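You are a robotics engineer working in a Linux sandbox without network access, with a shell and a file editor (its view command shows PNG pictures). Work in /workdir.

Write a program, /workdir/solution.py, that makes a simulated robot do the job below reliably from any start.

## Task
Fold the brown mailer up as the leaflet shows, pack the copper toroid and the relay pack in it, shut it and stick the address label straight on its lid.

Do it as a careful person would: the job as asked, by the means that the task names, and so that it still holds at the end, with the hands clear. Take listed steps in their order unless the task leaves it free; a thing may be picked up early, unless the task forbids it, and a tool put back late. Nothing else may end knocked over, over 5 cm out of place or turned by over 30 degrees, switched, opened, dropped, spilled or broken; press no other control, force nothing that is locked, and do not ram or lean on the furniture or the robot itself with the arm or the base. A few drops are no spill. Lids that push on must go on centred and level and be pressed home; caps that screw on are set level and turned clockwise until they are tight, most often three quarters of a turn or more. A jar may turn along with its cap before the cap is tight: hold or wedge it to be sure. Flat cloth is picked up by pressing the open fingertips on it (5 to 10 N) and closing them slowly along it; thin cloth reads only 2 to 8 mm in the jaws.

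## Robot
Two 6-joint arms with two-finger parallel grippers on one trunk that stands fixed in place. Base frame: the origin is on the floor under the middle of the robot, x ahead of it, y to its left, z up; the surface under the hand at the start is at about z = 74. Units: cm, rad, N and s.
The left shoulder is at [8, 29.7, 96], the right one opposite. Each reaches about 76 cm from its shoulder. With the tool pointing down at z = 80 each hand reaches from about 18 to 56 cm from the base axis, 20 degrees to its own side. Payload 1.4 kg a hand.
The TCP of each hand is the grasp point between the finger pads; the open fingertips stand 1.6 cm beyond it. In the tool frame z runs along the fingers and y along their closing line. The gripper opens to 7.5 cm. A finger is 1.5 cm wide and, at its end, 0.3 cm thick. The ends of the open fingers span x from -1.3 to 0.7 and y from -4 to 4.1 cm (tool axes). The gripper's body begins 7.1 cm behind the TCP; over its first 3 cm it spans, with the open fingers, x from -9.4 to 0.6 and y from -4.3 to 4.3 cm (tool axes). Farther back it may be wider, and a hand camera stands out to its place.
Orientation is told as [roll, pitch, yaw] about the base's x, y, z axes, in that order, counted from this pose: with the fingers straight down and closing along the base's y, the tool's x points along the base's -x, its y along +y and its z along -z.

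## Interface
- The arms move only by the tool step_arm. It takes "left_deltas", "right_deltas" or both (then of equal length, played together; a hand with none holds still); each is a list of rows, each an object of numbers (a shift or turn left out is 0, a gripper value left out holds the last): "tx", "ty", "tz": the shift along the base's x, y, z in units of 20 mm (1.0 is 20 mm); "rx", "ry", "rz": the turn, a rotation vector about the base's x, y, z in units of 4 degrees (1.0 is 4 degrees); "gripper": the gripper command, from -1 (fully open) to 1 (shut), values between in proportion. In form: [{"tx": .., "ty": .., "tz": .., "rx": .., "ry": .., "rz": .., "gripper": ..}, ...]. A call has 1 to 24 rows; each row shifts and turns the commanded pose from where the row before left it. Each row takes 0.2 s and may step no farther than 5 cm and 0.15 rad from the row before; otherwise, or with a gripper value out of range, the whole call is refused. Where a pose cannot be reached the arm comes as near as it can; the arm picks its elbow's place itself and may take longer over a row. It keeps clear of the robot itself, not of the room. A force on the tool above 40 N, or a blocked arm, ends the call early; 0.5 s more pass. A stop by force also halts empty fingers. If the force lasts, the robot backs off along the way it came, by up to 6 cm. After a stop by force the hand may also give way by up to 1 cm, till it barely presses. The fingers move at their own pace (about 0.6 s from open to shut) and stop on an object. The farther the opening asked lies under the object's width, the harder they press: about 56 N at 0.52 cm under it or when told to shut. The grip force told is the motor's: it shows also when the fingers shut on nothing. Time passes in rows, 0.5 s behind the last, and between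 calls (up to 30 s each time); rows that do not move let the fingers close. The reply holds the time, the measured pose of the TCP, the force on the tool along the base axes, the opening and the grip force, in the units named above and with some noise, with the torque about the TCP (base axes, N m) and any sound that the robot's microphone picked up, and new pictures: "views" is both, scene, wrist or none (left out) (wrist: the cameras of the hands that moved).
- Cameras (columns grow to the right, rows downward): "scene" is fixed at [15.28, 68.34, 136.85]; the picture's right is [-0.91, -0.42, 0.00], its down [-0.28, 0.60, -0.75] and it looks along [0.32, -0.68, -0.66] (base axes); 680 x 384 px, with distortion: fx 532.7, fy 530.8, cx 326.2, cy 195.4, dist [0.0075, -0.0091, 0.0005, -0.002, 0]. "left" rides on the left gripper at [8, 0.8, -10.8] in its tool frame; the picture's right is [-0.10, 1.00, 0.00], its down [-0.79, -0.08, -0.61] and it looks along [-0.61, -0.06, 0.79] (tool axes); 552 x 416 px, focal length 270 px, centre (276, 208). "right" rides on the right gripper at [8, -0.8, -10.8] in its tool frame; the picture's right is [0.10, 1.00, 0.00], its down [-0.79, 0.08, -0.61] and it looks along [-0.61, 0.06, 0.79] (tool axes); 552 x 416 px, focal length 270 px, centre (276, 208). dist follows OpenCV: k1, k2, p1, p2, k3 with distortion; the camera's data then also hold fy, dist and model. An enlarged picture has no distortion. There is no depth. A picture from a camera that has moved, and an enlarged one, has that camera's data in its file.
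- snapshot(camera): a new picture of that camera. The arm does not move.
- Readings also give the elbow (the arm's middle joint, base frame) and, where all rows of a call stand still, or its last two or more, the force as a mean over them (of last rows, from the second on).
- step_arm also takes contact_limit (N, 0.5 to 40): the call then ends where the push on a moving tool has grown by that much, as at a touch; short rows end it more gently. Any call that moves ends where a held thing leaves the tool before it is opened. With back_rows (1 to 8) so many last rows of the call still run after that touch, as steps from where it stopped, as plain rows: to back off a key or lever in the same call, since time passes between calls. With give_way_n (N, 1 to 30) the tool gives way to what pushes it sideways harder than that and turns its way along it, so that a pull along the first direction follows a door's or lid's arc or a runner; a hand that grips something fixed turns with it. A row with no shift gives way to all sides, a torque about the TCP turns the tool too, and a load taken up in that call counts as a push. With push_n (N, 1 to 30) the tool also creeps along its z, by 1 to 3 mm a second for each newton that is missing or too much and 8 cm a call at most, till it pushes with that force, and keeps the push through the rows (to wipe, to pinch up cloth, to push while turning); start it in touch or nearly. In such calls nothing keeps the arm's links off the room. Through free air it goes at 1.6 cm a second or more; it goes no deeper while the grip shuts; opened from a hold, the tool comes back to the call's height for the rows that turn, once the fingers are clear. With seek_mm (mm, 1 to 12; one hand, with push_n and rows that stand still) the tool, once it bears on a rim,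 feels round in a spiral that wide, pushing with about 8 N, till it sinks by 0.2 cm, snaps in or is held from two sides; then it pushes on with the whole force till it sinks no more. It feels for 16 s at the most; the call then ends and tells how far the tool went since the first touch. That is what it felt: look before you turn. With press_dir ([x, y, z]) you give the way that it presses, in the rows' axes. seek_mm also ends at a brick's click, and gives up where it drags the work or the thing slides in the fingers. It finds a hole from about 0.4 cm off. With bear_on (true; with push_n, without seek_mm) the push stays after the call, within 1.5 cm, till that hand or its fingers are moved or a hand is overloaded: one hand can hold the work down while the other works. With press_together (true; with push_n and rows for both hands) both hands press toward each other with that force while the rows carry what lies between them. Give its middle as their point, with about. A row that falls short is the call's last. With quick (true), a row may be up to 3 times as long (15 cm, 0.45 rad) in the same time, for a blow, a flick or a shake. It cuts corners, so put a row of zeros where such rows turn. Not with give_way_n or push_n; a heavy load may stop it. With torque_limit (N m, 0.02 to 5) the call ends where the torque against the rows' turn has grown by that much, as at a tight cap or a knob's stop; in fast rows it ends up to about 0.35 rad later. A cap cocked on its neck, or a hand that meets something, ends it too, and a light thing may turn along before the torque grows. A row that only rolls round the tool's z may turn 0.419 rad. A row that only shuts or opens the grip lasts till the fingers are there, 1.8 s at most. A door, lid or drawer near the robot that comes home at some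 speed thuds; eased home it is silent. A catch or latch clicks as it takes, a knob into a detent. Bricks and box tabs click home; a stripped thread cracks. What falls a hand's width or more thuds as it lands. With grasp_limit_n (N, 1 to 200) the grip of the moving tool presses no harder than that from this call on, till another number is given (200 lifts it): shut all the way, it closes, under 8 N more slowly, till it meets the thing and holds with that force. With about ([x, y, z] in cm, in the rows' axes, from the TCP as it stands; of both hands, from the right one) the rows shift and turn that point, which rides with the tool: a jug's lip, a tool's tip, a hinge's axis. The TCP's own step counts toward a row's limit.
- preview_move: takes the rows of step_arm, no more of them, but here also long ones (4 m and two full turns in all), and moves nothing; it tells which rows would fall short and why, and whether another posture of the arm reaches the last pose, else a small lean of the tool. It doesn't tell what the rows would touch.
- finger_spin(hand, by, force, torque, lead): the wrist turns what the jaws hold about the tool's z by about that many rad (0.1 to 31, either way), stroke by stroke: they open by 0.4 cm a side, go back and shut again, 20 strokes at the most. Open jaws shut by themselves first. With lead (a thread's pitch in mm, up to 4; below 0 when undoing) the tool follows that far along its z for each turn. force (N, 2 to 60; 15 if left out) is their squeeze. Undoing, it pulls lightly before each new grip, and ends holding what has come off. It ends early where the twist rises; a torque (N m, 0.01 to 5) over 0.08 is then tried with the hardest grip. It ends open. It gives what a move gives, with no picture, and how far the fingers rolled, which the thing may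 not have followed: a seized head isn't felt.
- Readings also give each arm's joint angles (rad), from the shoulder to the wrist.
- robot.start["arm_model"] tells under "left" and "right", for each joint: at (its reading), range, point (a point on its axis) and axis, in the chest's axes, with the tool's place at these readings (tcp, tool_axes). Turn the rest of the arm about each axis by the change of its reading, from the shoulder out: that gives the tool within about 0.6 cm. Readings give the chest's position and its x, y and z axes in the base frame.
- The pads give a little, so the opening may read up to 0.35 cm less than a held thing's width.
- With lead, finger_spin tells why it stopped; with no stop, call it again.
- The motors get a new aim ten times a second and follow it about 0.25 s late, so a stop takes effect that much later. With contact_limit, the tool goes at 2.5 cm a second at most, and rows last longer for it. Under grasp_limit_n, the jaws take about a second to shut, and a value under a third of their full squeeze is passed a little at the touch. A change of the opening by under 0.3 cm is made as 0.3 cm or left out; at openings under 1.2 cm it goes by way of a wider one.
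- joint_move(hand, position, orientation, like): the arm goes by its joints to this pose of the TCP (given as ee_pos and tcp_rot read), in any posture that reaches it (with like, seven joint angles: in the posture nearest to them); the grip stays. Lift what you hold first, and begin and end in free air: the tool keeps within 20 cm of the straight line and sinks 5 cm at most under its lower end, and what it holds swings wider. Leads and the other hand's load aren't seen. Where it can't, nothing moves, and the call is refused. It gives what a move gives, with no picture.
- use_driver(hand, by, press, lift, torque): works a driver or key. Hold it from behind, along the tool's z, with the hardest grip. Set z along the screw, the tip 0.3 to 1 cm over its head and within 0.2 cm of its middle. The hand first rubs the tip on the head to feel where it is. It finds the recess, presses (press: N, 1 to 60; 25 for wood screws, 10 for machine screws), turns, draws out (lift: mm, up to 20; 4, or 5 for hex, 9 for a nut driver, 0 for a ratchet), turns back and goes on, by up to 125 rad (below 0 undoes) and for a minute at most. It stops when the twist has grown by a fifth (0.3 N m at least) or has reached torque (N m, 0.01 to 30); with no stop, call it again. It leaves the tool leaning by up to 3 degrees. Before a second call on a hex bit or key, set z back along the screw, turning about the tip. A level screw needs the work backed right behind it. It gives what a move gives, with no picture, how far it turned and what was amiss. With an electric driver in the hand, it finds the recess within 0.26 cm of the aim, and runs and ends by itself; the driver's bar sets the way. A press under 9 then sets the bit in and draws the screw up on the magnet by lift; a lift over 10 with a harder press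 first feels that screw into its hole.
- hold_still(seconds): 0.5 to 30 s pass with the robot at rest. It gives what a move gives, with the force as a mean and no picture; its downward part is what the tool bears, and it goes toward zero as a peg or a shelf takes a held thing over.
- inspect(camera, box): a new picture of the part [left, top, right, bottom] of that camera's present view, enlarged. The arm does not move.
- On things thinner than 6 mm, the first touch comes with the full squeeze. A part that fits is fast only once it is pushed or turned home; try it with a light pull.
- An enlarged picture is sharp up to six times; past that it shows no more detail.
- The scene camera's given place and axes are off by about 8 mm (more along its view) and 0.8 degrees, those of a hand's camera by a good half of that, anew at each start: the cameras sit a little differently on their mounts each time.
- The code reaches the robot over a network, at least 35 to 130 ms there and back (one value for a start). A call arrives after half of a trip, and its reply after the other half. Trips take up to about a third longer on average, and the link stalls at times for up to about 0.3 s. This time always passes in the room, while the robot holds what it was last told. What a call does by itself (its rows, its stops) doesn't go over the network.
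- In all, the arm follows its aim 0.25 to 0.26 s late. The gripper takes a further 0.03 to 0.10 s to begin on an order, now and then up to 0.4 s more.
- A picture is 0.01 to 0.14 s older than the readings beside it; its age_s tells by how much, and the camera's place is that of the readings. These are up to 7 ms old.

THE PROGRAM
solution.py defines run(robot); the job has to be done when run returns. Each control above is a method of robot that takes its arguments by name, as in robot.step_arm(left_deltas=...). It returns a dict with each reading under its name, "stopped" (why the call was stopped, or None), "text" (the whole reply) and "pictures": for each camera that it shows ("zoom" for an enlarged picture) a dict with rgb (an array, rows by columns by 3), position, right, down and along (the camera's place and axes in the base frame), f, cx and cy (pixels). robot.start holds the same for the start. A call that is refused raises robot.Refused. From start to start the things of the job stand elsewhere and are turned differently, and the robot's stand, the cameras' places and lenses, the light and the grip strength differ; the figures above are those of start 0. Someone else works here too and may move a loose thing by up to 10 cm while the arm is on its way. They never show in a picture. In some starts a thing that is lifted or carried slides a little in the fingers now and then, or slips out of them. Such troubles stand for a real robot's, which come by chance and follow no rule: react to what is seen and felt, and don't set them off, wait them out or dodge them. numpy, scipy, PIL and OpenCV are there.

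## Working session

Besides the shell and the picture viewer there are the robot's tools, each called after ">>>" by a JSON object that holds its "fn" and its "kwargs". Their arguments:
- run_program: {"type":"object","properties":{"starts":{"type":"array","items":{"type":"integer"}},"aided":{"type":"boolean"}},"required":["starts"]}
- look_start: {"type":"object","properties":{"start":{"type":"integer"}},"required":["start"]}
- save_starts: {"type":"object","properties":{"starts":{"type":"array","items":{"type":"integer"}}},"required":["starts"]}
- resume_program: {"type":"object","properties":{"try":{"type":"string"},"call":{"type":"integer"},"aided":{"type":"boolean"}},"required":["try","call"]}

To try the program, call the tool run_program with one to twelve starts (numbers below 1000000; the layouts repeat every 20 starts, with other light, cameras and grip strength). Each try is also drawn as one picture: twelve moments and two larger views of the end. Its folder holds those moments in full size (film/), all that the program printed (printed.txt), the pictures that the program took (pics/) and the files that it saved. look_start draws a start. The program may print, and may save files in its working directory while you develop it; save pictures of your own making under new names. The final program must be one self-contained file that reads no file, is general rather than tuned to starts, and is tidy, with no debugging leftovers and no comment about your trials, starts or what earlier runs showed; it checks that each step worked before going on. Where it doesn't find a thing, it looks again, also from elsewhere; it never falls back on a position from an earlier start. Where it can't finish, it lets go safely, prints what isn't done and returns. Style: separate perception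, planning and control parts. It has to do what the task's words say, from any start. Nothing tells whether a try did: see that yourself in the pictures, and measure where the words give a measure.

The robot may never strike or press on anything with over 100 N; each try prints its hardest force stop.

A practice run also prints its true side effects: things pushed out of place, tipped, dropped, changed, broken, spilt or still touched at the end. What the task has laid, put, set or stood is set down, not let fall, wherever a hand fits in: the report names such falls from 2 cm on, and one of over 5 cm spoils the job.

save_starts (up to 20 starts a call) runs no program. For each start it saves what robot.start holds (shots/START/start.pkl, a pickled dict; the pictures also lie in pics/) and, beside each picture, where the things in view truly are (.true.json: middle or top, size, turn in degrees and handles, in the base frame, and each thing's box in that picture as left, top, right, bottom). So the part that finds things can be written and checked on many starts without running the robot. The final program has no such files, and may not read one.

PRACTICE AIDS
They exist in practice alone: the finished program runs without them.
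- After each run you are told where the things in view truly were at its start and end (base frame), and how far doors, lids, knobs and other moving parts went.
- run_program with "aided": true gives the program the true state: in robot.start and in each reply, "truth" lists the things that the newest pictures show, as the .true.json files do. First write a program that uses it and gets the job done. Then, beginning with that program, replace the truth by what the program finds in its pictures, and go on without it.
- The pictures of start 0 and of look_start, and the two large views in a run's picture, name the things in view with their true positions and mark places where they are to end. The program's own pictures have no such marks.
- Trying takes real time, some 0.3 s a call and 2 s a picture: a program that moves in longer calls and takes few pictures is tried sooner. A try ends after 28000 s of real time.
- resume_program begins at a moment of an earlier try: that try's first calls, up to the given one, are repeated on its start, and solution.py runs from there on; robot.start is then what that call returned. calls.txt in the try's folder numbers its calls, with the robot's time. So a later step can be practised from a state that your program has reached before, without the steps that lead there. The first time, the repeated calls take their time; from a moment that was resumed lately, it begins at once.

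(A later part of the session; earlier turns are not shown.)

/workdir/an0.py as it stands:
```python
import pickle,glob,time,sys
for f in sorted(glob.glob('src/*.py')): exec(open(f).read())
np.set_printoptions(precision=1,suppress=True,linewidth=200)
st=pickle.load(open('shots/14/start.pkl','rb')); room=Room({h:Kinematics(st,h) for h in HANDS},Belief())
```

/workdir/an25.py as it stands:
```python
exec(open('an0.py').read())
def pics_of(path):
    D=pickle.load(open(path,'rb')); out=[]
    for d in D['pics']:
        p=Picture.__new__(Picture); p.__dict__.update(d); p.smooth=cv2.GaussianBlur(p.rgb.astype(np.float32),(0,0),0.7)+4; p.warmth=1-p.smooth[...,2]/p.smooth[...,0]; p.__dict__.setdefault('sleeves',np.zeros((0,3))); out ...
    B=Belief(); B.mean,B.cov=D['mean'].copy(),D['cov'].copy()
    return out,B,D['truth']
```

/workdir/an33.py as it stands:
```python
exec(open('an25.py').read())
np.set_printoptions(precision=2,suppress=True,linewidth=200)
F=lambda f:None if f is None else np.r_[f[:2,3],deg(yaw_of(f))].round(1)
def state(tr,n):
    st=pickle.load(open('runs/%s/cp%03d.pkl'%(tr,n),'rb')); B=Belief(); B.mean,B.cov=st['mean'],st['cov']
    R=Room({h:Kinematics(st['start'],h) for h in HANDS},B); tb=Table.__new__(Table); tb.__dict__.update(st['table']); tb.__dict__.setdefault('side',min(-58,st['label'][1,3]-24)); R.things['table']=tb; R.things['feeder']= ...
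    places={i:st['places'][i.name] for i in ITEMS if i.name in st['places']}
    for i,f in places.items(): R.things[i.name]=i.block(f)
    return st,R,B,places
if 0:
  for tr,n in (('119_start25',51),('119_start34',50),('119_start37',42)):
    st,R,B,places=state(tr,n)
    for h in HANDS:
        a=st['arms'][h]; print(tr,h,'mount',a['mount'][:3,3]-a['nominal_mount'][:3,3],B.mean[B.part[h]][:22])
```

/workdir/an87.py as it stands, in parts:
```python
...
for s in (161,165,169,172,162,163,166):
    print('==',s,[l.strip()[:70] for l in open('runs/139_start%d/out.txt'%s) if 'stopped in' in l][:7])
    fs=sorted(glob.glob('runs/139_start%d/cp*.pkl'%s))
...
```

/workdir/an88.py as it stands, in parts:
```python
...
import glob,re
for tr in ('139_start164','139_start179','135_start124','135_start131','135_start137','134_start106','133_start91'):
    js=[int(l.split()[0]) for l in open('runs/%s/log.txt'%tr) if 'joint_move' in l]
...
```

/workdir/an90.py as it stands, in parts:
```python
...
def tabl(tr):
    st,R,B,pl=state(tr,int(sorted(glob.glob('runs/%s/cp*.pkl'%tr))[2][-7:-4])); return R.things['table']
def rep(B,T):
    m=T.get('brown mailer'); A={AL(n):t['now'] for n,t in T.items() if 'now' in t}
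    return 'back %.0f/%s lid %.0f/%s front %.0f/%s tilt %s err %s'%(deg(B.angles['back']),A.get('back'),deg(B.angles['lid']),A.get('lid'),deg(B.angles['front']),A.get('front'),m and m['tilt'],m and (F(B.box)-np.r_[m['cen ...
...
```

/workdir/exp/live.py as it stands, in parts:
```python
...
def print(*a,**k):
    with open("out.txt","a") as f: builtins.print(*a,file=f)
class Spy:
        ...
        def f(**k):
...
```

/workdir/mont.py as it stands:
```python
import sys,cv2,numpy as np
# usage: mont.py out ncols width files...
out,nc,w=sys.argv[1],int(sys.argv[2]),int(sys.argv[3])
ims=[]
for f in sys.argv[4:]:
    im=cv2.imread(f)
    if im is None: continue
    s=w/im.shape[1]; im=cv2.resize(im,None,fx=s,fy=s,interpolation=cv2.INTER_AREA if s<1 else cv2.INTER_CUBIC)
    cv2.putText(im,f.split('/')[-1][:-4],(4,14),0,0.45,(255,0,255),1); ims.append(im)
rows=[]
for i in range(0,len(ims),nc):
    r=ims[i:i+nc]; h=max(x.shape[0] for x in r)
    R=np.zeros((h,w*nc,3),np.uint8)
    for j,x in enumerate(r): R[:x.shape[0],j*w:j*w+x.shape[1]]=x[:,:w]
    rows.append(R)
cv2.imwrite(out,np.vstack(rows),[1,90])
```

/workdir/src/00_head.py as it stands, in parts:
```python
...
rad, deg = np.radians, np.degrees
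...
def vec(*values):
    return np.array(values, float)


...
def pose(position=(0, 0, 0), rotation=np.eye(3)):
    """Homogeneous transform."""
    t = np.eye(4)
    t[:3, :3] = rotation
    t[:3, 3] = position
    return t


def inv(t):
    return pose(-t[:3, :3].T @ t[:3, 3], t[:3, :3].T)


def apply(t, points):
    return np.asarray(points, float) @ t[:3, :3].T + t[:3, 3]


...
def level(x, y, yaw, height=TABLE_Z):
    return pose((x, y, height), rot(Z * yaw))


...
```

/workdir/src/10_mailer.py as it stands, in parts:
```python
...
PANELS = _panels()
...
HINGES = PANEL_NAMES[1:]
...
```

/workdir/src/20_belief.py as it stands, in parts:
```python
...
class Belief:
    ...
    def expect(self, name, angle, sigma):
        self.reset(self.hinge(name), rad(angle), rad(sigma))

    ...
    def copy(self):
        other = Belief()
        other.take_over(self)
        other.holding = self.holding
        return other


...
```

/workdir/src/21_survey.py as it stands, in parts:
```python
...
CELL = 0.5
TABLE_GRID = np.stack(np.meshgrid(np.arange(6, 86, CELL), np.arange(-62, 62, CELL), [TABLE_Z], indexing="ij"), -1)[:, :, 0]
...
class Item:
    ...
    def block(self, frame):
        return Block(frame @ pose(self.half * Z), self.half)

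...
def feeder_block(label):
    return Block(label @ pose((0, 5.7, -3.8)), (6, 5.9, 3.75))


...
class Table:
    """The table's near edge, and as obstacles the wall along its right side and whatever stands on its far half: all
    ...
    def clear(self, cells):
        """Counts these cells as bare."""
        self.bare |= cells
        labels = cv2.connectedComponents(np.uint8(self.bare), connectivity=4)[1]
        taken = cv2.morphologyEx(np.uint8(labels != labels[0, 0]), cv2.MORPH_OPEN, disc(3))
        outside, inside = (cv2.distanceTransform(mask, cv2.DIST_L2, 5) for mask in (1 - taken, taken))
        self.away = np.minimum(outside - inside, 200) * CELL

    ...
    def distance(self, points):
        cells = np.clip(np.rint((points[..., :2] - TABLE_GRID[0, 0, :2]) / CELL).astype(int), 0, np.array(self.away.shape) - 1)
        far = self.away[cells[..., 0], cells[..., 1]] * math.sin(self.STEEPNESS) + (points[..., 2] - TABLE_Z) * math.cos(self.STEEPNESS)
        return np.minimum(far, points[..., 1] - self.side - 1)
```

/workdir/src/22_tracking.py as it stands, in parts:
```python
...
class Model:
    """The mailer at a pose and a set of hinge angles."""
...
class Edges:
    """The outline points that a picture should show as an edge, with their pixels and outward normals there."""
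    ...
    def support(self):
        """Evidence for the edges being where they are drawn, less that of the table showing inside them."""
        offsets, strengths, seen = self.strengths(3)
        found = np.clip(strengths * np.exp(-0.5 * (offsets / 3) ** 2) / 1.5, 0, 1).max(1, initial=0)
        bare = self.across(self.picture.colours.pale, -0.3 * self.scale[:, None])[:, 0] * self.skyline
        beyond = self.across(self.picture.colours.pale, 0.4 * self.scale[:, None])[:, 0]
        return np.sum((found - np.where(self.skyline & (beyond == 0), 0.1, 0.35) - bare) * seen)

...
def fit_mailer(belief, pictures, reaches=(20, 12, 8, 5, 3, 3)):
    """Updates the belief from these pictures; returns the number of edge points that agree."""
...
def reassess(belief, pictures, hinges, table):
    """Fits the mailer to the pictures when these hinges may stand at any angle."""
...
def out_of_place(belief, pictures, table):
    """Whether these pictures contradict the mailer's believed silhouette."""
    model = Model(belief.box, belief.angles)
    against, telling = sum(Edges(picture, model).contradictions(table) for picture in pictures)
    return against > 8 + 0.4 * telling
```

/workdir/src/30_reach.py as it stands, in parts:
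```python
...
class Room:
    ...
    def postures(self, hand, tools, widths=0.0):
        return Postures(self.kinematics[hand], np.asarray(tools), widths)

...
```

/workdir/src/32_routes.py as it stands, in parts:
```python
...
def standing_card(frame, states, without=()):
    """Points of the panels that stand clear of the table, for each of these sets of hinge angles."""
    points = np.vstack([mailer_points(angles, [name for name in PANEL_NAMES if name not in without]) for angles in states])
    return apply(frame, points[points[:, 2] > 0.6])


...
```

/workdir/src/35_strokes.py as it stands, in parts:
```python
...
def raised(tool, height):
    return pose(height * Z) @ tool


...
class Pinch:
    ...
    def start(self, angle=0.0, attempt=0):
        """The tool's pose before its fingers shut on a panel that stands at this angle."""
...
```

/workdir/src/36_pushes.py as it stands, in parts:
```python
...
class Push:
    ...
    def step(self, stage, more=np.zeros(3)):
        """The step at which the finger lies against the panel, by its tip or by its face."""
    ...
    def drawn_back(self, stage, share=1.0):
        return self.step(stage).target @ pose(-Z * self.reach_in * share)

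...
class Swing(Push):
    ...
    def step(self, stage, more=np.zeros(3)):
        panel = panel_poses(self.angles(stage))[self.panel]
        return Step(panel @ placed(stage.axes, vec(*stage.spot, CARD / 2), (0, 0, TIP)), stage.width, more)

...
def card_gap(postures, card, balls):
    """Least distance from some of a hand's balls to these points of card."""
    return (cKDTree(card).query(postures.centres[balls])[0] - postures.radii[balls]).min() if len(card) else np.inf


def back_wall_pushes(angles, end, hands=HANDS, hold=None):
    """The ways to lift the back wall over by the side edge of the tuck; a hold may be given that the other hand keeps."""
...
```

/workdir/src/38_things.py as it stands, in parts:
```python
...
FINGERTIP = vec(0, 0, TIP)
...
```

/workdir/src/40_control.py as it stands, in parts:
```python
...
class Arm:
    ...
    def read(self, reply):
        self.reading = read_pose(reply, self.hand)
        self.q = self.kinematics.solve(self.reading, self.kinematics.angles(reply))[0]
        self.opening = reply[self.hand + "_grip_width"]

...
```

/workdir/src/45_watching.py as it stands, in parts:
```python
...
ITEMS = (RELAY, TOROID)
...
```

```bash
cd /workdir && cat > an91.py <<'E'
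__name__='x'
exec(open('an90.py').read())
for tr,k in (('139_start170',231),('139_start179',291),('139_start166',198),('139_start164',246),('139_start164',262),('139_start164',289)):
    tb=tabl(tr); P,B,T=pics_of('runs/%s/k%03d_obs.pkl'%(tr,k)); print(tr,k,'prior',rep(B,T))
    B.expect('back',3,3); B.expect('lid',0,2); B.expect('tuck',0,1.5); B.expect('front',79,4)
    for n in HINGES:
        if n not in('back','front'): B.expect(n,0,2)
    t=B.copy(); fit_mailer(t,P)
    sc=[sum(Edges(p,Model(t.box,{**t.angles,'back':rad(a)})).support() for p in P) for a in range(-6,30,2)]
    print('   first',rep(t,T),np.round(sc))
    reassess(B,P,['back','lid'],tb); print('   ',rep(B,T),out_of_place(B,P[:2],tb))
E
python3 an91.py
```

```text
139_start170 231 prior back 74/None lid -2/None front 80/80.3 tilt 9 err [-1.1  0.6  2.4]
   first back -4/None lid 4/None front 78/80.3 tilt 9 err [-1.   0.1 -0.2] [ 679.  708.  505.  322.  180.  113.  354.  358.  186.  -22.  -91. -118. -136. -157. -178. -186. -188. -196.]
    back -5/None lid 5/None front 77/80.3 tilt 9 err [-1.   0.1 -0.2] False
139_start179 291 prior back 74/None lid 0/None front 79/79.5 tilt 8 err [-1.7  0.  -1.9]
   first back -3/None lid 3/None front 90/79.5 tilt 8 err [-1.3  0.  -0.2] [636. 687. 659. 467. 307. 195. 361. 355. 203. 138. 101.  64.  23. -16. -32. -33. -39. -69.]
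    back -4/None lid 4/None front 90/79.5 tilt 8 err [-1.3  0.  -0.2] False
139_start166 198 prior back 22/6.1 lid -0/-0.4 front 75/60.9 tilt 6 err [2.5 0.2 1.6]
   first back 1/6.1 lid -2/-0.4 front 81/60.9 tilt 6 err [-0.7 -0.1 -0.4] [201. 253. 377. 392. 306. 125. 269. 232. 207. 190. 183. 188. 152. 145. 132. 122. 115. 109.]
    back 0/6.1 lid -2/-0.4 front 81/60.9 tilt 6 err [-0.7 -0.1 -0.4] False
139_start164 246 prior back -13/None lid 15/None front 81/78.0 tilt 19 err [ 0.5 -0.7 -1.3]
   first back -8/None lid 8/None front 91/78.0 tilt 19 err [0.2 0.5 1.5] [ 155.  -25. -127. -196. -242. -276.   11.   37.   20. -103. -152. -165. -211. -271. -322. -357. -372. -391.]
    back -10/None lid 11/None front 91/78.0 tilt 19 err [0.2 0.5 1.5] False
139_start164 262 prior back -9/None lid 9/None front 93/78.0 tilt 18 err [ 1.1 -1.7  0.4]
   first back -7/None lid 6/None front 100/78.0 tilt 18 err [0.1 0.5 1.4] [ 420.  202.   32.  -44.  -91. -127.  -26.  -62.  -96. -141. -147. -158. -193. -232. -261. -301. -340. -356.]
    back -9/None lid 10/None front 94/78.0 tilt 18 err [0.2 0.5 1.4] False
139_start164 289 prior back -9/None lid 9/None front 93/78.0 tilt 19 err [ 0.6 -1.6 -0.4]
   first back -9/None lid 9/None front 88/78.0 tilt 19 err [0.4 0.4 1.4] [ 183.   -1.  -95. -143. -172. -200.  -53.  -38.  -36.  -81. -184. -261. -308. -338. -373. -397. -423. -438.]
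    back -10/None lid 11/None front 88/78.0 tilt 19 err [0.4 0.4 1.4] False
```

```bash
cd /workdir && cat > an92.py <<'E'
exec(open('an33.py').read())
st,R,B,pl=state('139_start164',163)
frame=level(37,0,rad(-92))
for plan_at,true_at in ((15,21),(20,20),(20,23),(27,27),(14,14)):
    A={**dict.fromkeys(HINGES,0.0),'front':rad(80),'back':rad(plan_at)}
    out=[]
    for p in back_wall_pushes(A,132,['right']):
        card=standing_card(frame,[{**A,'tilt':0.0,'back':rad(true_at)}])
        g=[card_gap(R.postures('right',frame@p.drawn_back(p.stages[0],k),0.0),card,slice(None)) for k in (1,.75,.5,.25,0)]
        up=[card_gap(R.postures('right',frame@raised(p.drawn_back(p.stages[0]),z),0.0),card,slice(None)) for z in (1,2,3,4)]
        out.append('%.1f/%.1f(z%.1f)'%(min(g),min(up),apply(p.step(p.stages[0]).target,FINGERTIP)[2]))
    print(plan_at,true_at,out)
E
python3 an92.py
```

```text
15 21 ['1.6/1.4(z0.2)', '1.1/1.1(z-0.2)', '1.3/1.3(z-0.1)', '0.5/1.2(z-0.4)', '0.2/0.6(z-0.5)', '1.2/0.7(z-1.4)']
20 20 ['0.7/1.4(z1.7)', '0.8/1.1(z1.2)', '0.6/1.3(z1.5)', '0.6/1.2(z1.2)', '0.6/0.9(z0.8)', '0.6/0.8(z0.1)']
20 23 ['1.3/1.4(z1.7)', '1.1/1.1(z1.2)', '1.1/1.3(z1.5)', '0.8/1.2(z1.2)', '0.7/0.9(z0.8)', '1.0/0.7(z0.1)']
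27 27 ['0.8/1.4(z3.7)', '0.9/1.2(z3.2)', '0.6/1.3(z3.8)', '0.6/1.2(z3.7)', '0.7/1.0(z3.2)', '0.7/0.8(z2.2)']
14 14 ['0.8/1.3(z-0.1)', '0.8/0.8(z-0.5)', '0.6/1.3(z-0.5)', '0.5/1.0(z-0.7)', '0.2/0.6(z-0.8)', '0.6/0.7(z-1.6)']
```

```bash
cd /workdir && for s in 162 163 172 169; do grep -E 'pinched|twisted|tested|^label:' runs/139_start$s/out.txt | cut -c1-110 | head -9; done; sed -n '/TASK clearing/,$p' runs/139_start160/out.txt | cut -c1-160 | head -20
```

```text
     pinched[646] r tip [ 20.8 -12.4   8.3] w 0.04 f [4.0, 0.9, 0.6]  rg=88 lg=91
     twisted[648] r tip [ 20.7 -12.4   8.4] w 0.14 f [1.9, 8.1, 6.9]  
     tested[649] r tip [ 21.1 -12.7   8.3] w 0.04 f [5.4, -4.2, -14.5]  
     twisted[650] r tip [ 21.4 -12.1   8.2] w 0.04 f [1.1, -3.9, -0.3]  
     tested[651] r tip [ 21.  -12.4   9.3] w 0.04 f [1.0, 6.4, 1.5]  
     pinched[630] r tip [39.3  9.7  8. ] w 0.00 f [1.1, -2.9, -0.8]  lg=90 rg=88 lid=91 front=89 tuck=88 back=
     twisted[632] r tip [39.1  9.8  8.3] w 0.00 f [2.0, 1.8, -6.5]  
     tested[633] r tip [39.5  9.7  9.3] w 0.00 f [-0.6, -1.4, -6.7]  
     pinched[592] r tip [43.5 -2.9  8. ] w 0.00 f [9.0, -2.2, -0.6]  lg=90 lid=91 front=89 tuck=88 back=91
     twisted[594] r tip [43.4 -2.8  8.1] w 0.00 f [-3.6, 4.1, 0.6]  
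     tested[595] r tip [43.7 -3.2  9.4] w 0.00 f [2.8, -3.3, -2.0]  
     pinched[675] r tip [25.2 -0.1  7. ] w 0.00 f [3.3, -1.9, -3.5]  rg=88 lid=91 tuck=88 front=89 back=91
     twisted[677] r tip [24.9  0.1  7.6] w 0.00 f [0.6, 1.0, -5.2]  
     tested[678] r tip [25.7 -0.   8.8] w 0.00 f [-0.9, -1.2, -4.1]  
     twisted[679] r tip [25.5  0.3  7.9] w 0.00 f [-2.7, -3.1, 2.5]  
     tested[680] r tip [25.2  0.2  8.9] w 0.00 f [-0.6, 1.6, -5.8]  
     twisted[681] r tip [25.3  0.1  7.4] w 0.00 f [-4.4, 4.0, 1.5]  
     tested[682] r tip [25.8  0.1  8.7] w 0.00 f [-4.0, -1.3, -0.1]  
     twisted[683] r tip [25.5  0.3  7.6] w 0.00 f [-3.4, -3.2, 3.5]  
     tested[684] r tip [25.1  0.1  8.8] w 0.00 f [-0.7, 0.5, -5.7]  
TASK clearing call 53 t 79 real 99 cpu 13
  item relay pack True [ 48.1  26.4 111.4] [48.2, 26.7, 74.8] -68.0
     taken[59] l tip [-23.1   8.    0.2] w 4.15 f [-3.4, 1.2, 3.4]  
     set down[63] l tip [-29.8 -10.    0.2] w 4.15 f [-0.1, -0.9, 4.6]  
  obs[69] box [  30.3    9.6 -117.3] err [-0.5  0.  -0.3] 
TASK clearing call 69 t 134 real 283 cpu 62
  obs[73] box [  30.3    9.6 -117.3] err [-0.5  0.  -0.3] 
TASK front call 73 t 155 real 316 cpu 82
front: there is no room for the hands
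     trouble:  ['fold_front', 'stroke', 'prepare']
  obs[80] box [  30.3    9.6 -117.3] err [-0.5  0.  -0.3] 
TASK front call 80 t 162 real 326 cpu 86
front: there is no room for the hands
     trouble:  ['fold_front', 'stroke', 'prepare']
  obs[87] box [  30.3    9.6 -117.3] err [-0.5  0.  -0.3] 
TASK front call 87 t 170 real 340 cpu 90
front: there is no room for the hands
     trouble:  ['fold_front', 'stroke', 'prepare']
  obs[94] box [  30.3    9.6 -117.4] err [-0.5  0.  -0.4] 
TASK front call 94 t 177 real 356 cpu 95
```

```bash
cd /workdir && cat an80.py; sed -n 1,75p src/21_survey.py
```

```text
exec(open('an33.py').read())
def lay_of(st):
    L=Layout.__new__(Layout); L.verdicts={}; L.__dict__.update(st['layout']); return L
if __name__=='__main__':
    st,R,B,places=state('139_start160',69); L=lay_of(st); L.verdicts={}
    print(F(L.home),{i.name:F(p) for i,p in places.items()}, st['job']['parked'])
    for i,p in places.items():
        apart = lambda points: np.linalg.norm(points - p[:3, 3], axis=1).min()
        print(i.name,apart(L.worked),apart(L.covered),L.can_pack(R,i,p))
    i=TOROID; room=R.without(i.name); sp=parking_spots(room,places[i][:3,3],L.covered)
    print(sp[:20,:2], cKDTree(L.covered).query(sp[:20])[0])
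    for s in sp[:20]: print(s[:2],L.can_pack(room,i,level(*s[:2],0)),L.can_surely_pack(room,i,level(*s[:2],0)))
    flat=B.angles
    t=time.time(); print(F(best_frame(R,L.home,flat,lambda f:fitting(R,f,front_wall_raisings(HANDS,flat),flat))),time.time()-t)
    R2=R.without(RELAY.name,TOROID.name); print(F(best_frame(R2,L.home,flat,lambda f:fitting(R2,f,front_wall_raisings(HANDS,flat),flat))))
    print(st['table'])
# ---------------------------------------------------------------- perception: the table and what is on it

CELL = 0.5
TABLE_GRID = np.stack(np.meshgrid(np.arange(6, 86, CELL), np.arange(-62, 62, CELL), [TABLE_Z], indexing="ij"), -1)[:, :, 0]


def from_above(picture, image, height=0.0):
    """An image of the picture's size, laid out on the table's grid at a height above it; 0 where out of view."""
    points = TABLE_GRID + height * Z
    return sample(image.astype(np.float32), picture.project(points)) * (apply(inv(picture.pose), points)[..., 2] > 1)


def best_match(evidence, inside, around):
    """The level pose that puts one set of points on high evidence and another on low, and the difference (up to 2)."""
    half = int(np.linalg.norm(around[:, :2], axis=1).max() / CELL) + 2
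    best = (-np.inf, None)
    for yaw in rad(np.arange(0, 360, 4)):
        kernel = np.zeros((2 * half + 1,) * 2, np.float32)
        for points, weight in ((inside, 1), (around, -1)):
            cells = np.rint(points[:, :2] @ rot(Z * yaw)[:2, :2].T / CELL).astype(int) + half
            np.add.at(kernel, tuple(cells.T), weight / len(points))
        scores = cv2.filter2D(evidence.astype(np.float32), -1, kernel, borderType=cv2.BORDER_CONSTANT)
        if scores.max() > best[0]:
            best = (scores.max(), level(*TABLE_GRID[np.unravel_index(scores.argmax(), scores.shape)][:2], yaw))
    return best[1], best[0]


BLANK = mailer_points({})


def beside(points, near, far):
    """Points of a grid whose distance from the given ones lies in a range."""
    low, high = points.min(0) - far, points.max(0) + far
    grid = np.stack(np.meshgrid(np.arange(low[0], high[0], CELL), np.arange(low[1], high[1], CELL), [0.0]), -1).reshape(-1, 3)
    distance = cKDTree(points[:, :2]).query(grid[:, :2])[0]
    return grid[(distance > near) & (distance < far)]


def find_blank(pictures):
    """The flat blank's rough pose, or None."""
    votes = [from_above(picture, picture.colours.card * 1.0 - picture.colours.pale) for picture in pictures]
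    frame, score = best_match(np.sum(votes, 0) / (np.abs(votes).sum(0) + 0.5), BLANK, beside(BLANK, 1, 4))
    return frame if score > 0.7 else None


class Item:
    """A thing to be packed: its name, its half sizes, the points of its hull and the name of its colour."""

    def __init__(self, name, half, outline, colour):
        self.name, self.half, self.colour = name, vec(*half), colour
        self.hull = np.array([(x, y, z) for x, y in outline for z in (0, 2 * half[2])])
        self.round = half[0] == half[1]

    def block(self, frame):
        return Block(frame @ pose(self.half * Z), self.half)

    def sightings(self, picture, floor=TABLE_Z):
        """For each patch of the item's colour and size: the misfit in cm, and the pose on a level floor."""
        mask = getattr(picture.colours, self.colour).astype(np.uint8)
        scale = picture.f / np.linalg.norm(picture.on_level(picture.centre, floor) - picture.pose[:3, 3])
        count, labels = cv2.connectedComponents(cv2.dilate(mask, disc(min(0.35 * scale, 12))))
        directions = np.array([heading(angle)[:2] for angle in rad(np.arange(0, 360, 15))]).T
        found = []
        for index in np.flatnonzero(np.bincount((labels * mask).ravel(), minlength=count)[1:] > 25) + 1:
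            pixels = np.argwhere((labels == index) & (mask > 0))[:, ::-1]
            middle = picture.on_level(pixels.mean(0), floor + self.half[2])
            depth = apply(inv(picture.pose), middle)[2]
            if not 5 < depth < 130 or not 0.5 < np.ptp(pixels, axis=0).max() * depth / picture.f / (2 * self.half[0]) < 2.2:
                continue
            extent = (pixels @ directions).max(0)
            misses = lambda state: ((picture.project(apply(level(*state, floor), self.hull)) @ directions).max(0)
                                    - extent) * depth / picture.f
            fit = min((least_squares(misses, [*middle[:2], yaw], loss="soft_l1", f_scale=0.15)
                       for yaw in rad([0] if self.round else [0, 60, 120])), key=lambda fit: fit.cost)
            found.append((np.sqrt(np.mean(fit.fun ** 2)), level(*fit.x[:2], 0 if self.round else fit.x[2], floor)))
```

```bash
cd /workdir && sed -n 100,175p src/21_survey.py; cat > an93.py <<'E'
exec(open('an33.py').read())
def mapof(R,places,frames=(),name=None,lab=''):
    tb=R.things['table']; G=TABLE_GRID
    d=np.min([t.distance(G+Z*1.0) for t in R.things.values()],0); d2=tb.distance(G+Z*12)
    im=np.full(d.shape+(3,),255,np.uint8); im[d2<0.3]=(200,200,255); im[d<0.3]=(90,90,90); im[G[...,0]<tb.edge]=(255,220,220)
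    im=cv2.resize(np.ascontiguousarray(im[::-1,::-1]),None,fx=3,fy=3,interpolation=cv2.INTER_NEAREST)
    px=lambda p:np.stack([(62-p[...,1])/CELL*3,(86-p[...,0])/CELL*3],-1).astype('i4')
    for f,c in zip(frames,[(0,0,255),(0,160,0),(255,0,0),(0,160,160)]):
        for n in PANELS: cv2.polylines(im,[px(apply(f,PANELS[n][3]))],True,c,1)
    for x in range(10,86,10): cv2.putText(im,str(x),(0,int(px(vec(x,0,0))[1])),0,.4,(0,0,0))
    for y in range(-60,61,10): cv2.putText(im,str(y),(int(px(vec(0,y,0))[0])-8,im.shape[0]-3),0,.4,(0,0,0))
    cv2.putText(im,lab,(40,15),0,.5,(0,0,255))
    if name: cv2.imwrite(name,im)
    return im
if __name__=='__main__':
    ims=[]
    for s in (160,164,179,170):
        tr='139_start%d'%s; n=int(sorted(glob.glob('runs/%s/cp*.pkl'%tr))[1][-7:-4]); st,R,B,pl=state(tr,n); ims.append(mapof(R,pl,[B.box],lab=tr))
    cv2.imwrite('v/a.jpg',np.vstack([np.hstack(ims[:2]),np.hstack(ims[2:])]))
E
python3 an93.py
```

```text
def feeder_block(label):
    return Block(label @ pose((0, 5.7, -3.8)), (6, 5.9, 3.75))


def white_paper(picture, distance):
    """How bright the picture is, with fine print wiped out, for paper at this distance."""
    return cv2.morphologyEx(picture.smooth[..., 2], cv2.MORPH_CLOSE, disc(max(1, 0.3 * picture.f / distance)))


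def find_label(pictures, edge):
    """The label's rough pose on its dark feeder beyond the table's near edge, or None."""
    sums = np.zeros((2, *TABLE_GRID.shape[:2]))
    for picture in pictures:
        colours = picture.colours
        white = cv2.morphologyEx(colours.pale.astype(np.uint8), cv2.MORPH_CLOSE, disc(2))
        clear = ~own_gripper(picture)
        sums += [from_above(picture, image * clear, LABEL_HEIGHT) for image in (white * 1.0 - (colours.dark & (white == 0)), 1)]
    top = np.vstack([patch((-5.5, 5.5), (3.2, 9)), patch((-5.7, -4.5), (0.3, 3.2)), patch((4.5, 5.7), (0.3, 3.2))])
    evidence = sums[0] / (sums[1] + 0.3) * (TABLE_GRID[..., 0] > edge + 3)
    frame, score = best_match(evidence, patch((-3.6, 3.6), (-2.2, 2.2)), top)
    return raised(frame, LABEL_HEIGHT) if score > 0.9 else None


def own_gripper(picture):
    """Mask of what a hand's own fingers and body hide from its camera."""
    mask = np.zeros(picture.rgb.shape[:2], np.uint8)
    if picture.source != "scene":
        tool = picture.pose @ inv(picture.mount)
        finger = np.array([(x, y + picture.opening / 2, TIP + 0.4 - back) for back in (0, 3, 7.5)
                           for low, high, thickness in [finger_section(back)] for x in (low - 0.3, high) for y in (-0.3, thickness + 0.4)])
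        body = np.array([(x, y, -6.3) for x in (-9.8, 0.9) for y in (-5.2, 5.2)] + [(-9.8, y, -10) for y in (-5.2, 5.2)])
        for part in (finger, finger * [1, -1, 1], body):
            corners = np.clip(picture.project(apply(tool, part)), -3000, 3000).astype(np.int32)
            cv2.fillConvexPoly(mask, cv2.convexHull(corners), 1)
    return mask > 0


def fit_label(picture, frame, freedom=None):
    """Shifts and turns the label's pose within its plane until its edges lie on steps from white to a darker ground; returns
    the pose and the share of its outline that does. It is also free in its "range" from the camera, or in its "pitch"."""
    sight = frame[:3, 3] - picture.pose[:3, 3]
    image = np.log(white_paper(picture, np.linalg.norm(sight)))
    image[own_gripper(picture)] = np.nan
    sides = [(sign * out * LABEL_HALF + share * along * LABEL_HALF, sign * out) for out, along in ((X, Y), (Y, X))
             for sign in (-1, 1) for share in np.linspace(-0.9, 0.9, int(5 * LABEL_HALF @ along))]
    points, outward = map(np.array, zip(*sides))

    def moved(state):
        flat = frame @ level(*state[:3], 0)
        return flat @ turn_about(np.zeros(3), 2.5 * state[3] * X) if freedom == "pitch" else pose(sight * state[3]) @ flat

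    def steps(state, apart):
        inner, outer = sample(image, picture.project(apply(moved(state), [points - apart * outward, points + apart * outward])), np.nan)
        return np.clip(np.nan_to_num(inner - outer), -0.5, 0.5)

    def score(state, apart):
        return sum(steps(state, apart * share).mean() for share in (0.35, 0.7, 1))

    def climbed(state):
        for apart in (1.6, 0.8, 0.4, 0.2, 0.1, 0.05):
            ranges = (0, -1, 1) if freedom and apart < 0.5 else (0,)
            moves = [np.array(move) * [1, 1, 0.25, 0.2] * apart / 3 for move in itertools.product(*[(0, -1, 1)] * 3, ranges)]
            for _ in range(8):
                move = max(moves, key=lambda move: score(state + move, apart))
                state = state + move
                if not move.any():
                    break
        return state

    starts = (0, 0.15, 0.3) if freedom == "pitch" else (0,)
    state = max((climbed(vec(0, 0, 0, start)) for start in starts), key=lambda state: score(state, 0.2))
    return moved(state), np.mean(steps(state, 0.25) > 0.2)
```

View /workdir/v/a.jpg

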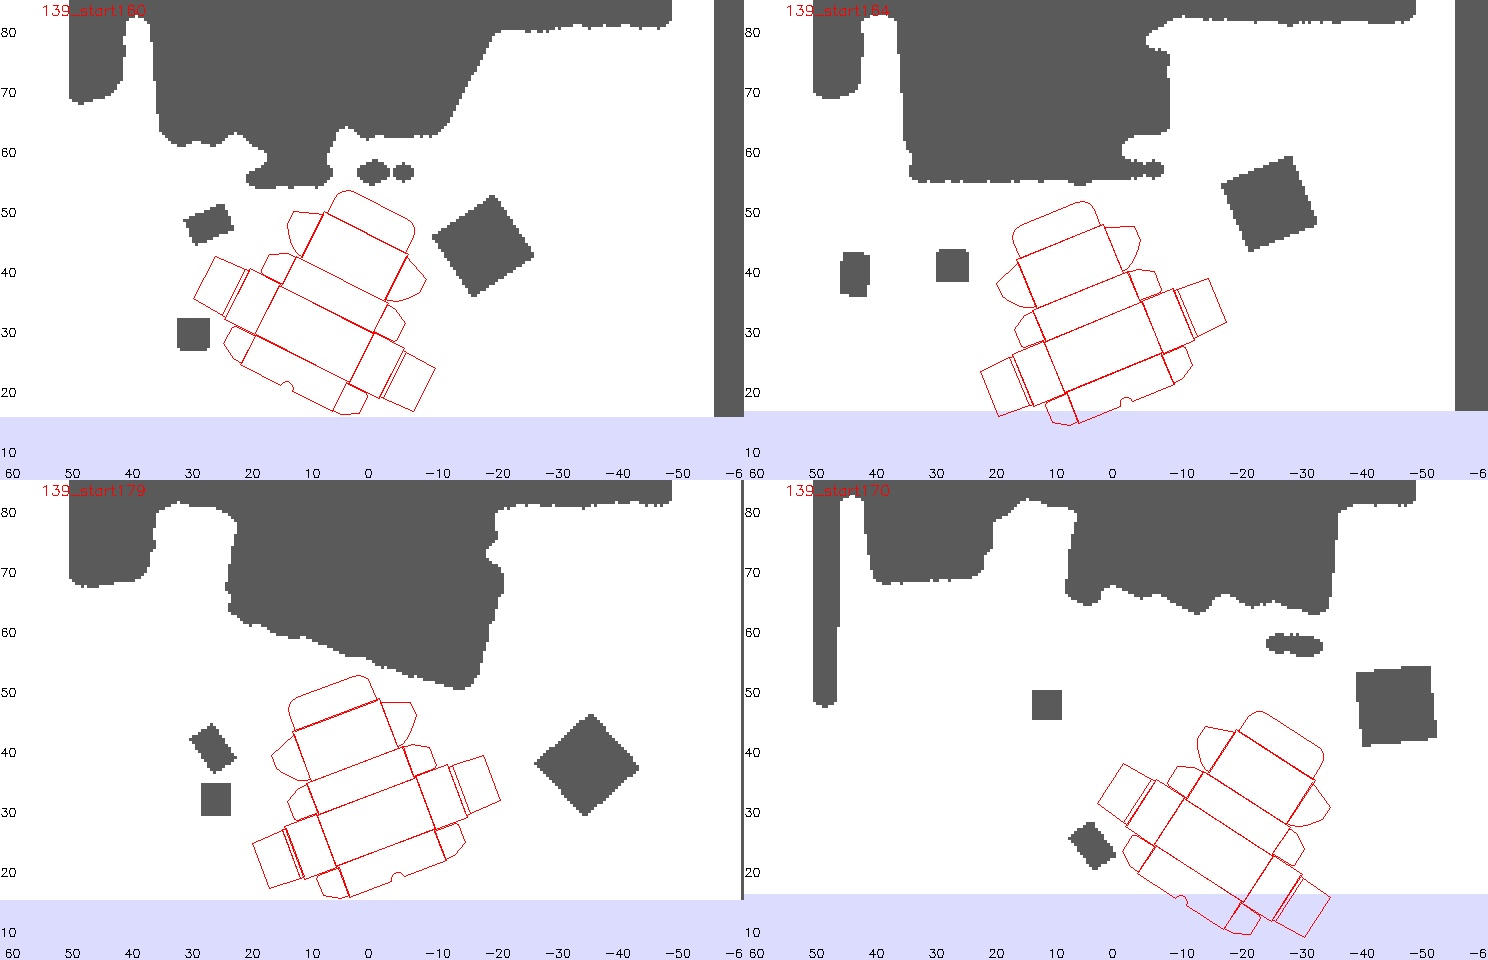

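```bash
cd /workdir && sed -n 176,214p src/21_survey.py; ls runs/139_start160/ | head -20; python3 mont.py v/a.jpg 3 500 runs/139_start160/s0*_survey_*.jpg runs/139_start170/s0*_survey_*.jpg
```

```text
class Table:
    """The table's near edge, and as obstacles the wall along its right side and whatever stands on its far half: all
    that was not seen to be bare."""

    FAR_HALF, STEEPNESS = 48, rad(68)

    def __init__(self, pictures, blank):
        self.bare = np.zeros(TABLE_GRID.shape[:2], bool)
        away = cKDTree(apply(blank, BLANK)).query(TABLE_GRID, distance_upper_bound=5)[0]
        for picture in pictures:
            colours = picture.colours
            shade = cv2.GaussianBlur(np.log(colours.light), (0, 0), 0.8)
            busy = cv2.morphologyEx(shade, cv2.MORPH_GRADIENT, disc(2)) > 0.075
            plain = cv2.morphologyEx(np.uint8(from_above(picture, colours.pale & ~busy) > 0.99), cv2.MORPH_OPEN, disc(3))
            labels = cv2.connectedComponents(plain, connectivity=4)[1]
            self.bare |= np.isin(labels, np.setdiff1d(labels[away < 3], 0))
        nearest = np.where(self.bare & (away > 1), TABLE_GRID[..., 0], np.inf).min(0)[np.abs(TABLE_GRID[0, :, 1]) < 40]
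        self.edge = np.percentile(nearest[np.isfinite(nearest)], 40)
        strip = np.stack(np.meshgrid(np.arange(28, 45, 2), np.arange(-84, -55, CELL), [TABLE_Z], indexing="ij"), -1)[:, :, 0]
        pale = np.max([sample(np.float32(p.colours.pale), p.project(strip)) for p in pictures if p.source == "right"], 0) > 0.9
        self.side = np.median(np.where(pale, strip[..., 1], -56).min(1))
        self.clear((away < 2) | (TABLE_GRID[..., 0] < self.FAR_HALF) | (np.abs(TABLE_GRID[..., 1]) > 50))

    def clear(self, cells):
        """Counts these cells as bare."""
        self.bare |= cells
        labels = cv2.connectedComponents(np.uint8(self.bare), connectivity=4)[1]
        taken = cv2.morphologyEx(np.uint8(labels != labels[0, 0]), cv2.MORPH_OPEN, disc(3))
        outside, inside = (cv2.distanceTransform(mask, cv2.DIST_L2, 5) for mask in (1 - taken, taken))
        self.away = np.minimum(outside - inside, 200) * CELL

    def shows_bare(self, points):
        """Whether the bare table would be seen at these points of its plane."""
        return (points[..., 0] > self.edge + 1.5) & (np.abs(points[..., 1]) < 48) & (self.distance(points) > 1)

    def distance(self, points):
        cells = np.clip(np.rint((points[..., :2] - TABLE_GRID[0, 0, :2]) / CELL).astype(int), 0, np.array(self.away.shape) - 1)
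        far = self.away[cells[..., 0], cells[..., 1]] * math.sin(self.STEEPNESS) + (points[..., 2] - TABLE_Z) * math.cos(self.STEEPNESS)
        return np.minimum(far, points[..., 1] - self.side - 1)
calls.txt
cp027.pkl
cp053.pkl
cp069.pkl
cp073.pkl
cp080.pkl
cp087.pkl
cp094.pkl
cp101.pkl
cp108.pkl
cp115.pkl
cp122.pkl
cp129.pkl
cp136.pkl
cp143.pkl
cp150.pkl
cp157.pkl
cp164.pkl
cp171.pkl
cp178.pkl
```

View /workdir/v/a.jpg

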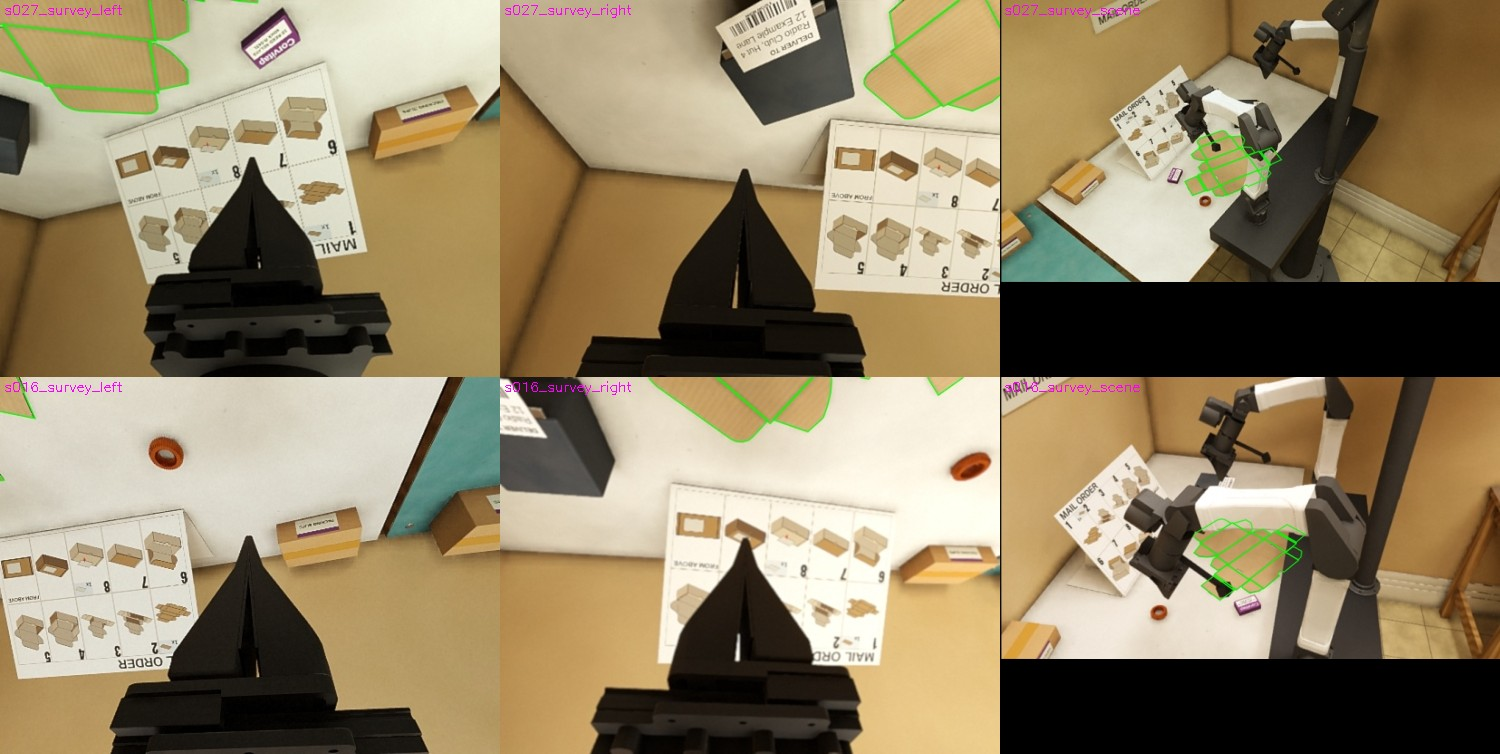

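```bash
cd /workdir && python3 - <<'E'
exec(open('an25.py').read())
P,B,T=pics_of(glob.glob('runs/139_start160/k*_survey.pkl')[0])
print([(n,t.get('centre'),t.get('size'),t.get('yaw')) for n,t in T.items() if 'now' not in t]); print([p.source for p in P])
import re
L={}
for f in sorted(glob.glob('runs/13[3-9]_*/k*_survey.pkl')): L.setdefault(int(re.search(r'start(\d+)',f)[1])%20,[]).append(f.split('/')[1])
print({k:len(v) for k,v in sorted(L.items())})
E
```

```text
[('brown mailer', [30.8, 9.6, 74.1], [17.6, 9.1, 0.3], -117.0), ('copper toroid', [30.2, 29.4, 74.8], [4.6, 4.6, 1.7], 84.0), ('inside', None, [13.2, 6.4], -117.0), ('relay pack', [48.2, 26.7, 74.8], [6.6, 4.2, 1.7], -68.0), ('address label', [40.0, -22.6, 81.6], [8.0, 5.2, 0.0], -54.0), ('label feeder', [44.6, -19.2, 77.7], [12.0, 11.8, 7.5], -54.0), ('leaflet', [65.3, 13.5, 87.3], [42.0, 19.3, 26.5], -87.0)]
['left', 'right', 'left', 'right', 'left', 'right', 'scene']
{0: 4, 1: 7, 2: 2, 3: 6, 4: 5, 5: 7, 6: 6, 7: 5, 8: 1, 9: 2, 10: 1, 11: 5, 12: 2, 13: 4, 14: 4, 15: 4, 16: 1, 17: 5, 19: 3}
```

```bash
cd /workdir && cat > an94.py <<'E'
__name__='x'
exec(open('an93.py').read())
import re
fs={}
for f in sorted(glob.glob('runs/13[0-9]_*/k*_survey.pkl')): fs[int(re.search(r'start(\d+)',f)[1])]=f
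rows=[];ims=[]
for s,f in sorted(fs.items(),key=lambda kv:(kv[0]%20,kv[0])):
    P,B,T=pics_of(f); P=[p for p in P if p.source!='scene'][-6:]
    if 'leaflet' not in T or len(P)<6 or 'address label' not in T: continue
    tb=Table(P,B.box); t=T['leaflet']; fr=level(*t['centre'][:2],rad(t['yaw']))
    things=[feeder_block(level(*T['address label']['centre'][:2],rad(T['address label']['yaw']))@pose(Z*7.6))]+[i.block(level(*T[i.name]['centre'][:2],rad(T[i.name]['yaw']))) for i in ITEMS if i.name in T]
    tb.clear(np.min([th.distance(TABLE_GRID) for th in things],0)<3)
    foot=min((apply(fr,[(u,v*9.65,0) for u in np.arange(-20,21,2)]) for v in(-1,1)),key=lambda p:p[:,0].mean())
    d=tb.distance(foot)/math.sin(tb.STEEPNESS)
    G=TABLE_GRID; loc=apply(inv(fr),G); free=(G[...,0]<64)&(np.abs(G[...,1])<45)&(G[...,0]>20)&((np.abs(loc[...,0])>26)|(np.abs(loc[...,1])>13)&(G[...,0]<t['centre'][0]))
    rows.append('%d:%.0f[%.1f %.1f %.1f]%d'%(s,foot[:,0].mean(),d.min(),np.median(d),d.max(),np.sum(free&(tb.distance(G)<0))/4))
    if s in [int(a) for a in sys.argv[1:]]:
        R=types.SimpleNamespace(things={'table':tb,**dict(enumerate(things))}); im=mapof(R,{},[B.box],lab=str(s))
        for p in foot: cv2.circle(im,(int((62-p[1])*6),int((86-p[0])*6)),2,(0,255,0),-1)
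        ims.append(im)
print(' '.join(rows))
if ims: cv2.imwrite('v/a.jpg',np.vstack([np.hstack(ims[i:i+2]) for i in range(0,len(ims),2)]))
E
time python3 an94.py
```

```text
60:56[-2.1 -1.0 2.6]0 100:56[-3.5 -2.0 -0.5]0 160:56[-1.6 -1.0 3.0]0 72:56[-1.5 -1.0 0.5]0 172:56[-1.5 -1.0 0.7]0
real	0m4.009s
user	0m3.454s
sys	0m0.466s
```

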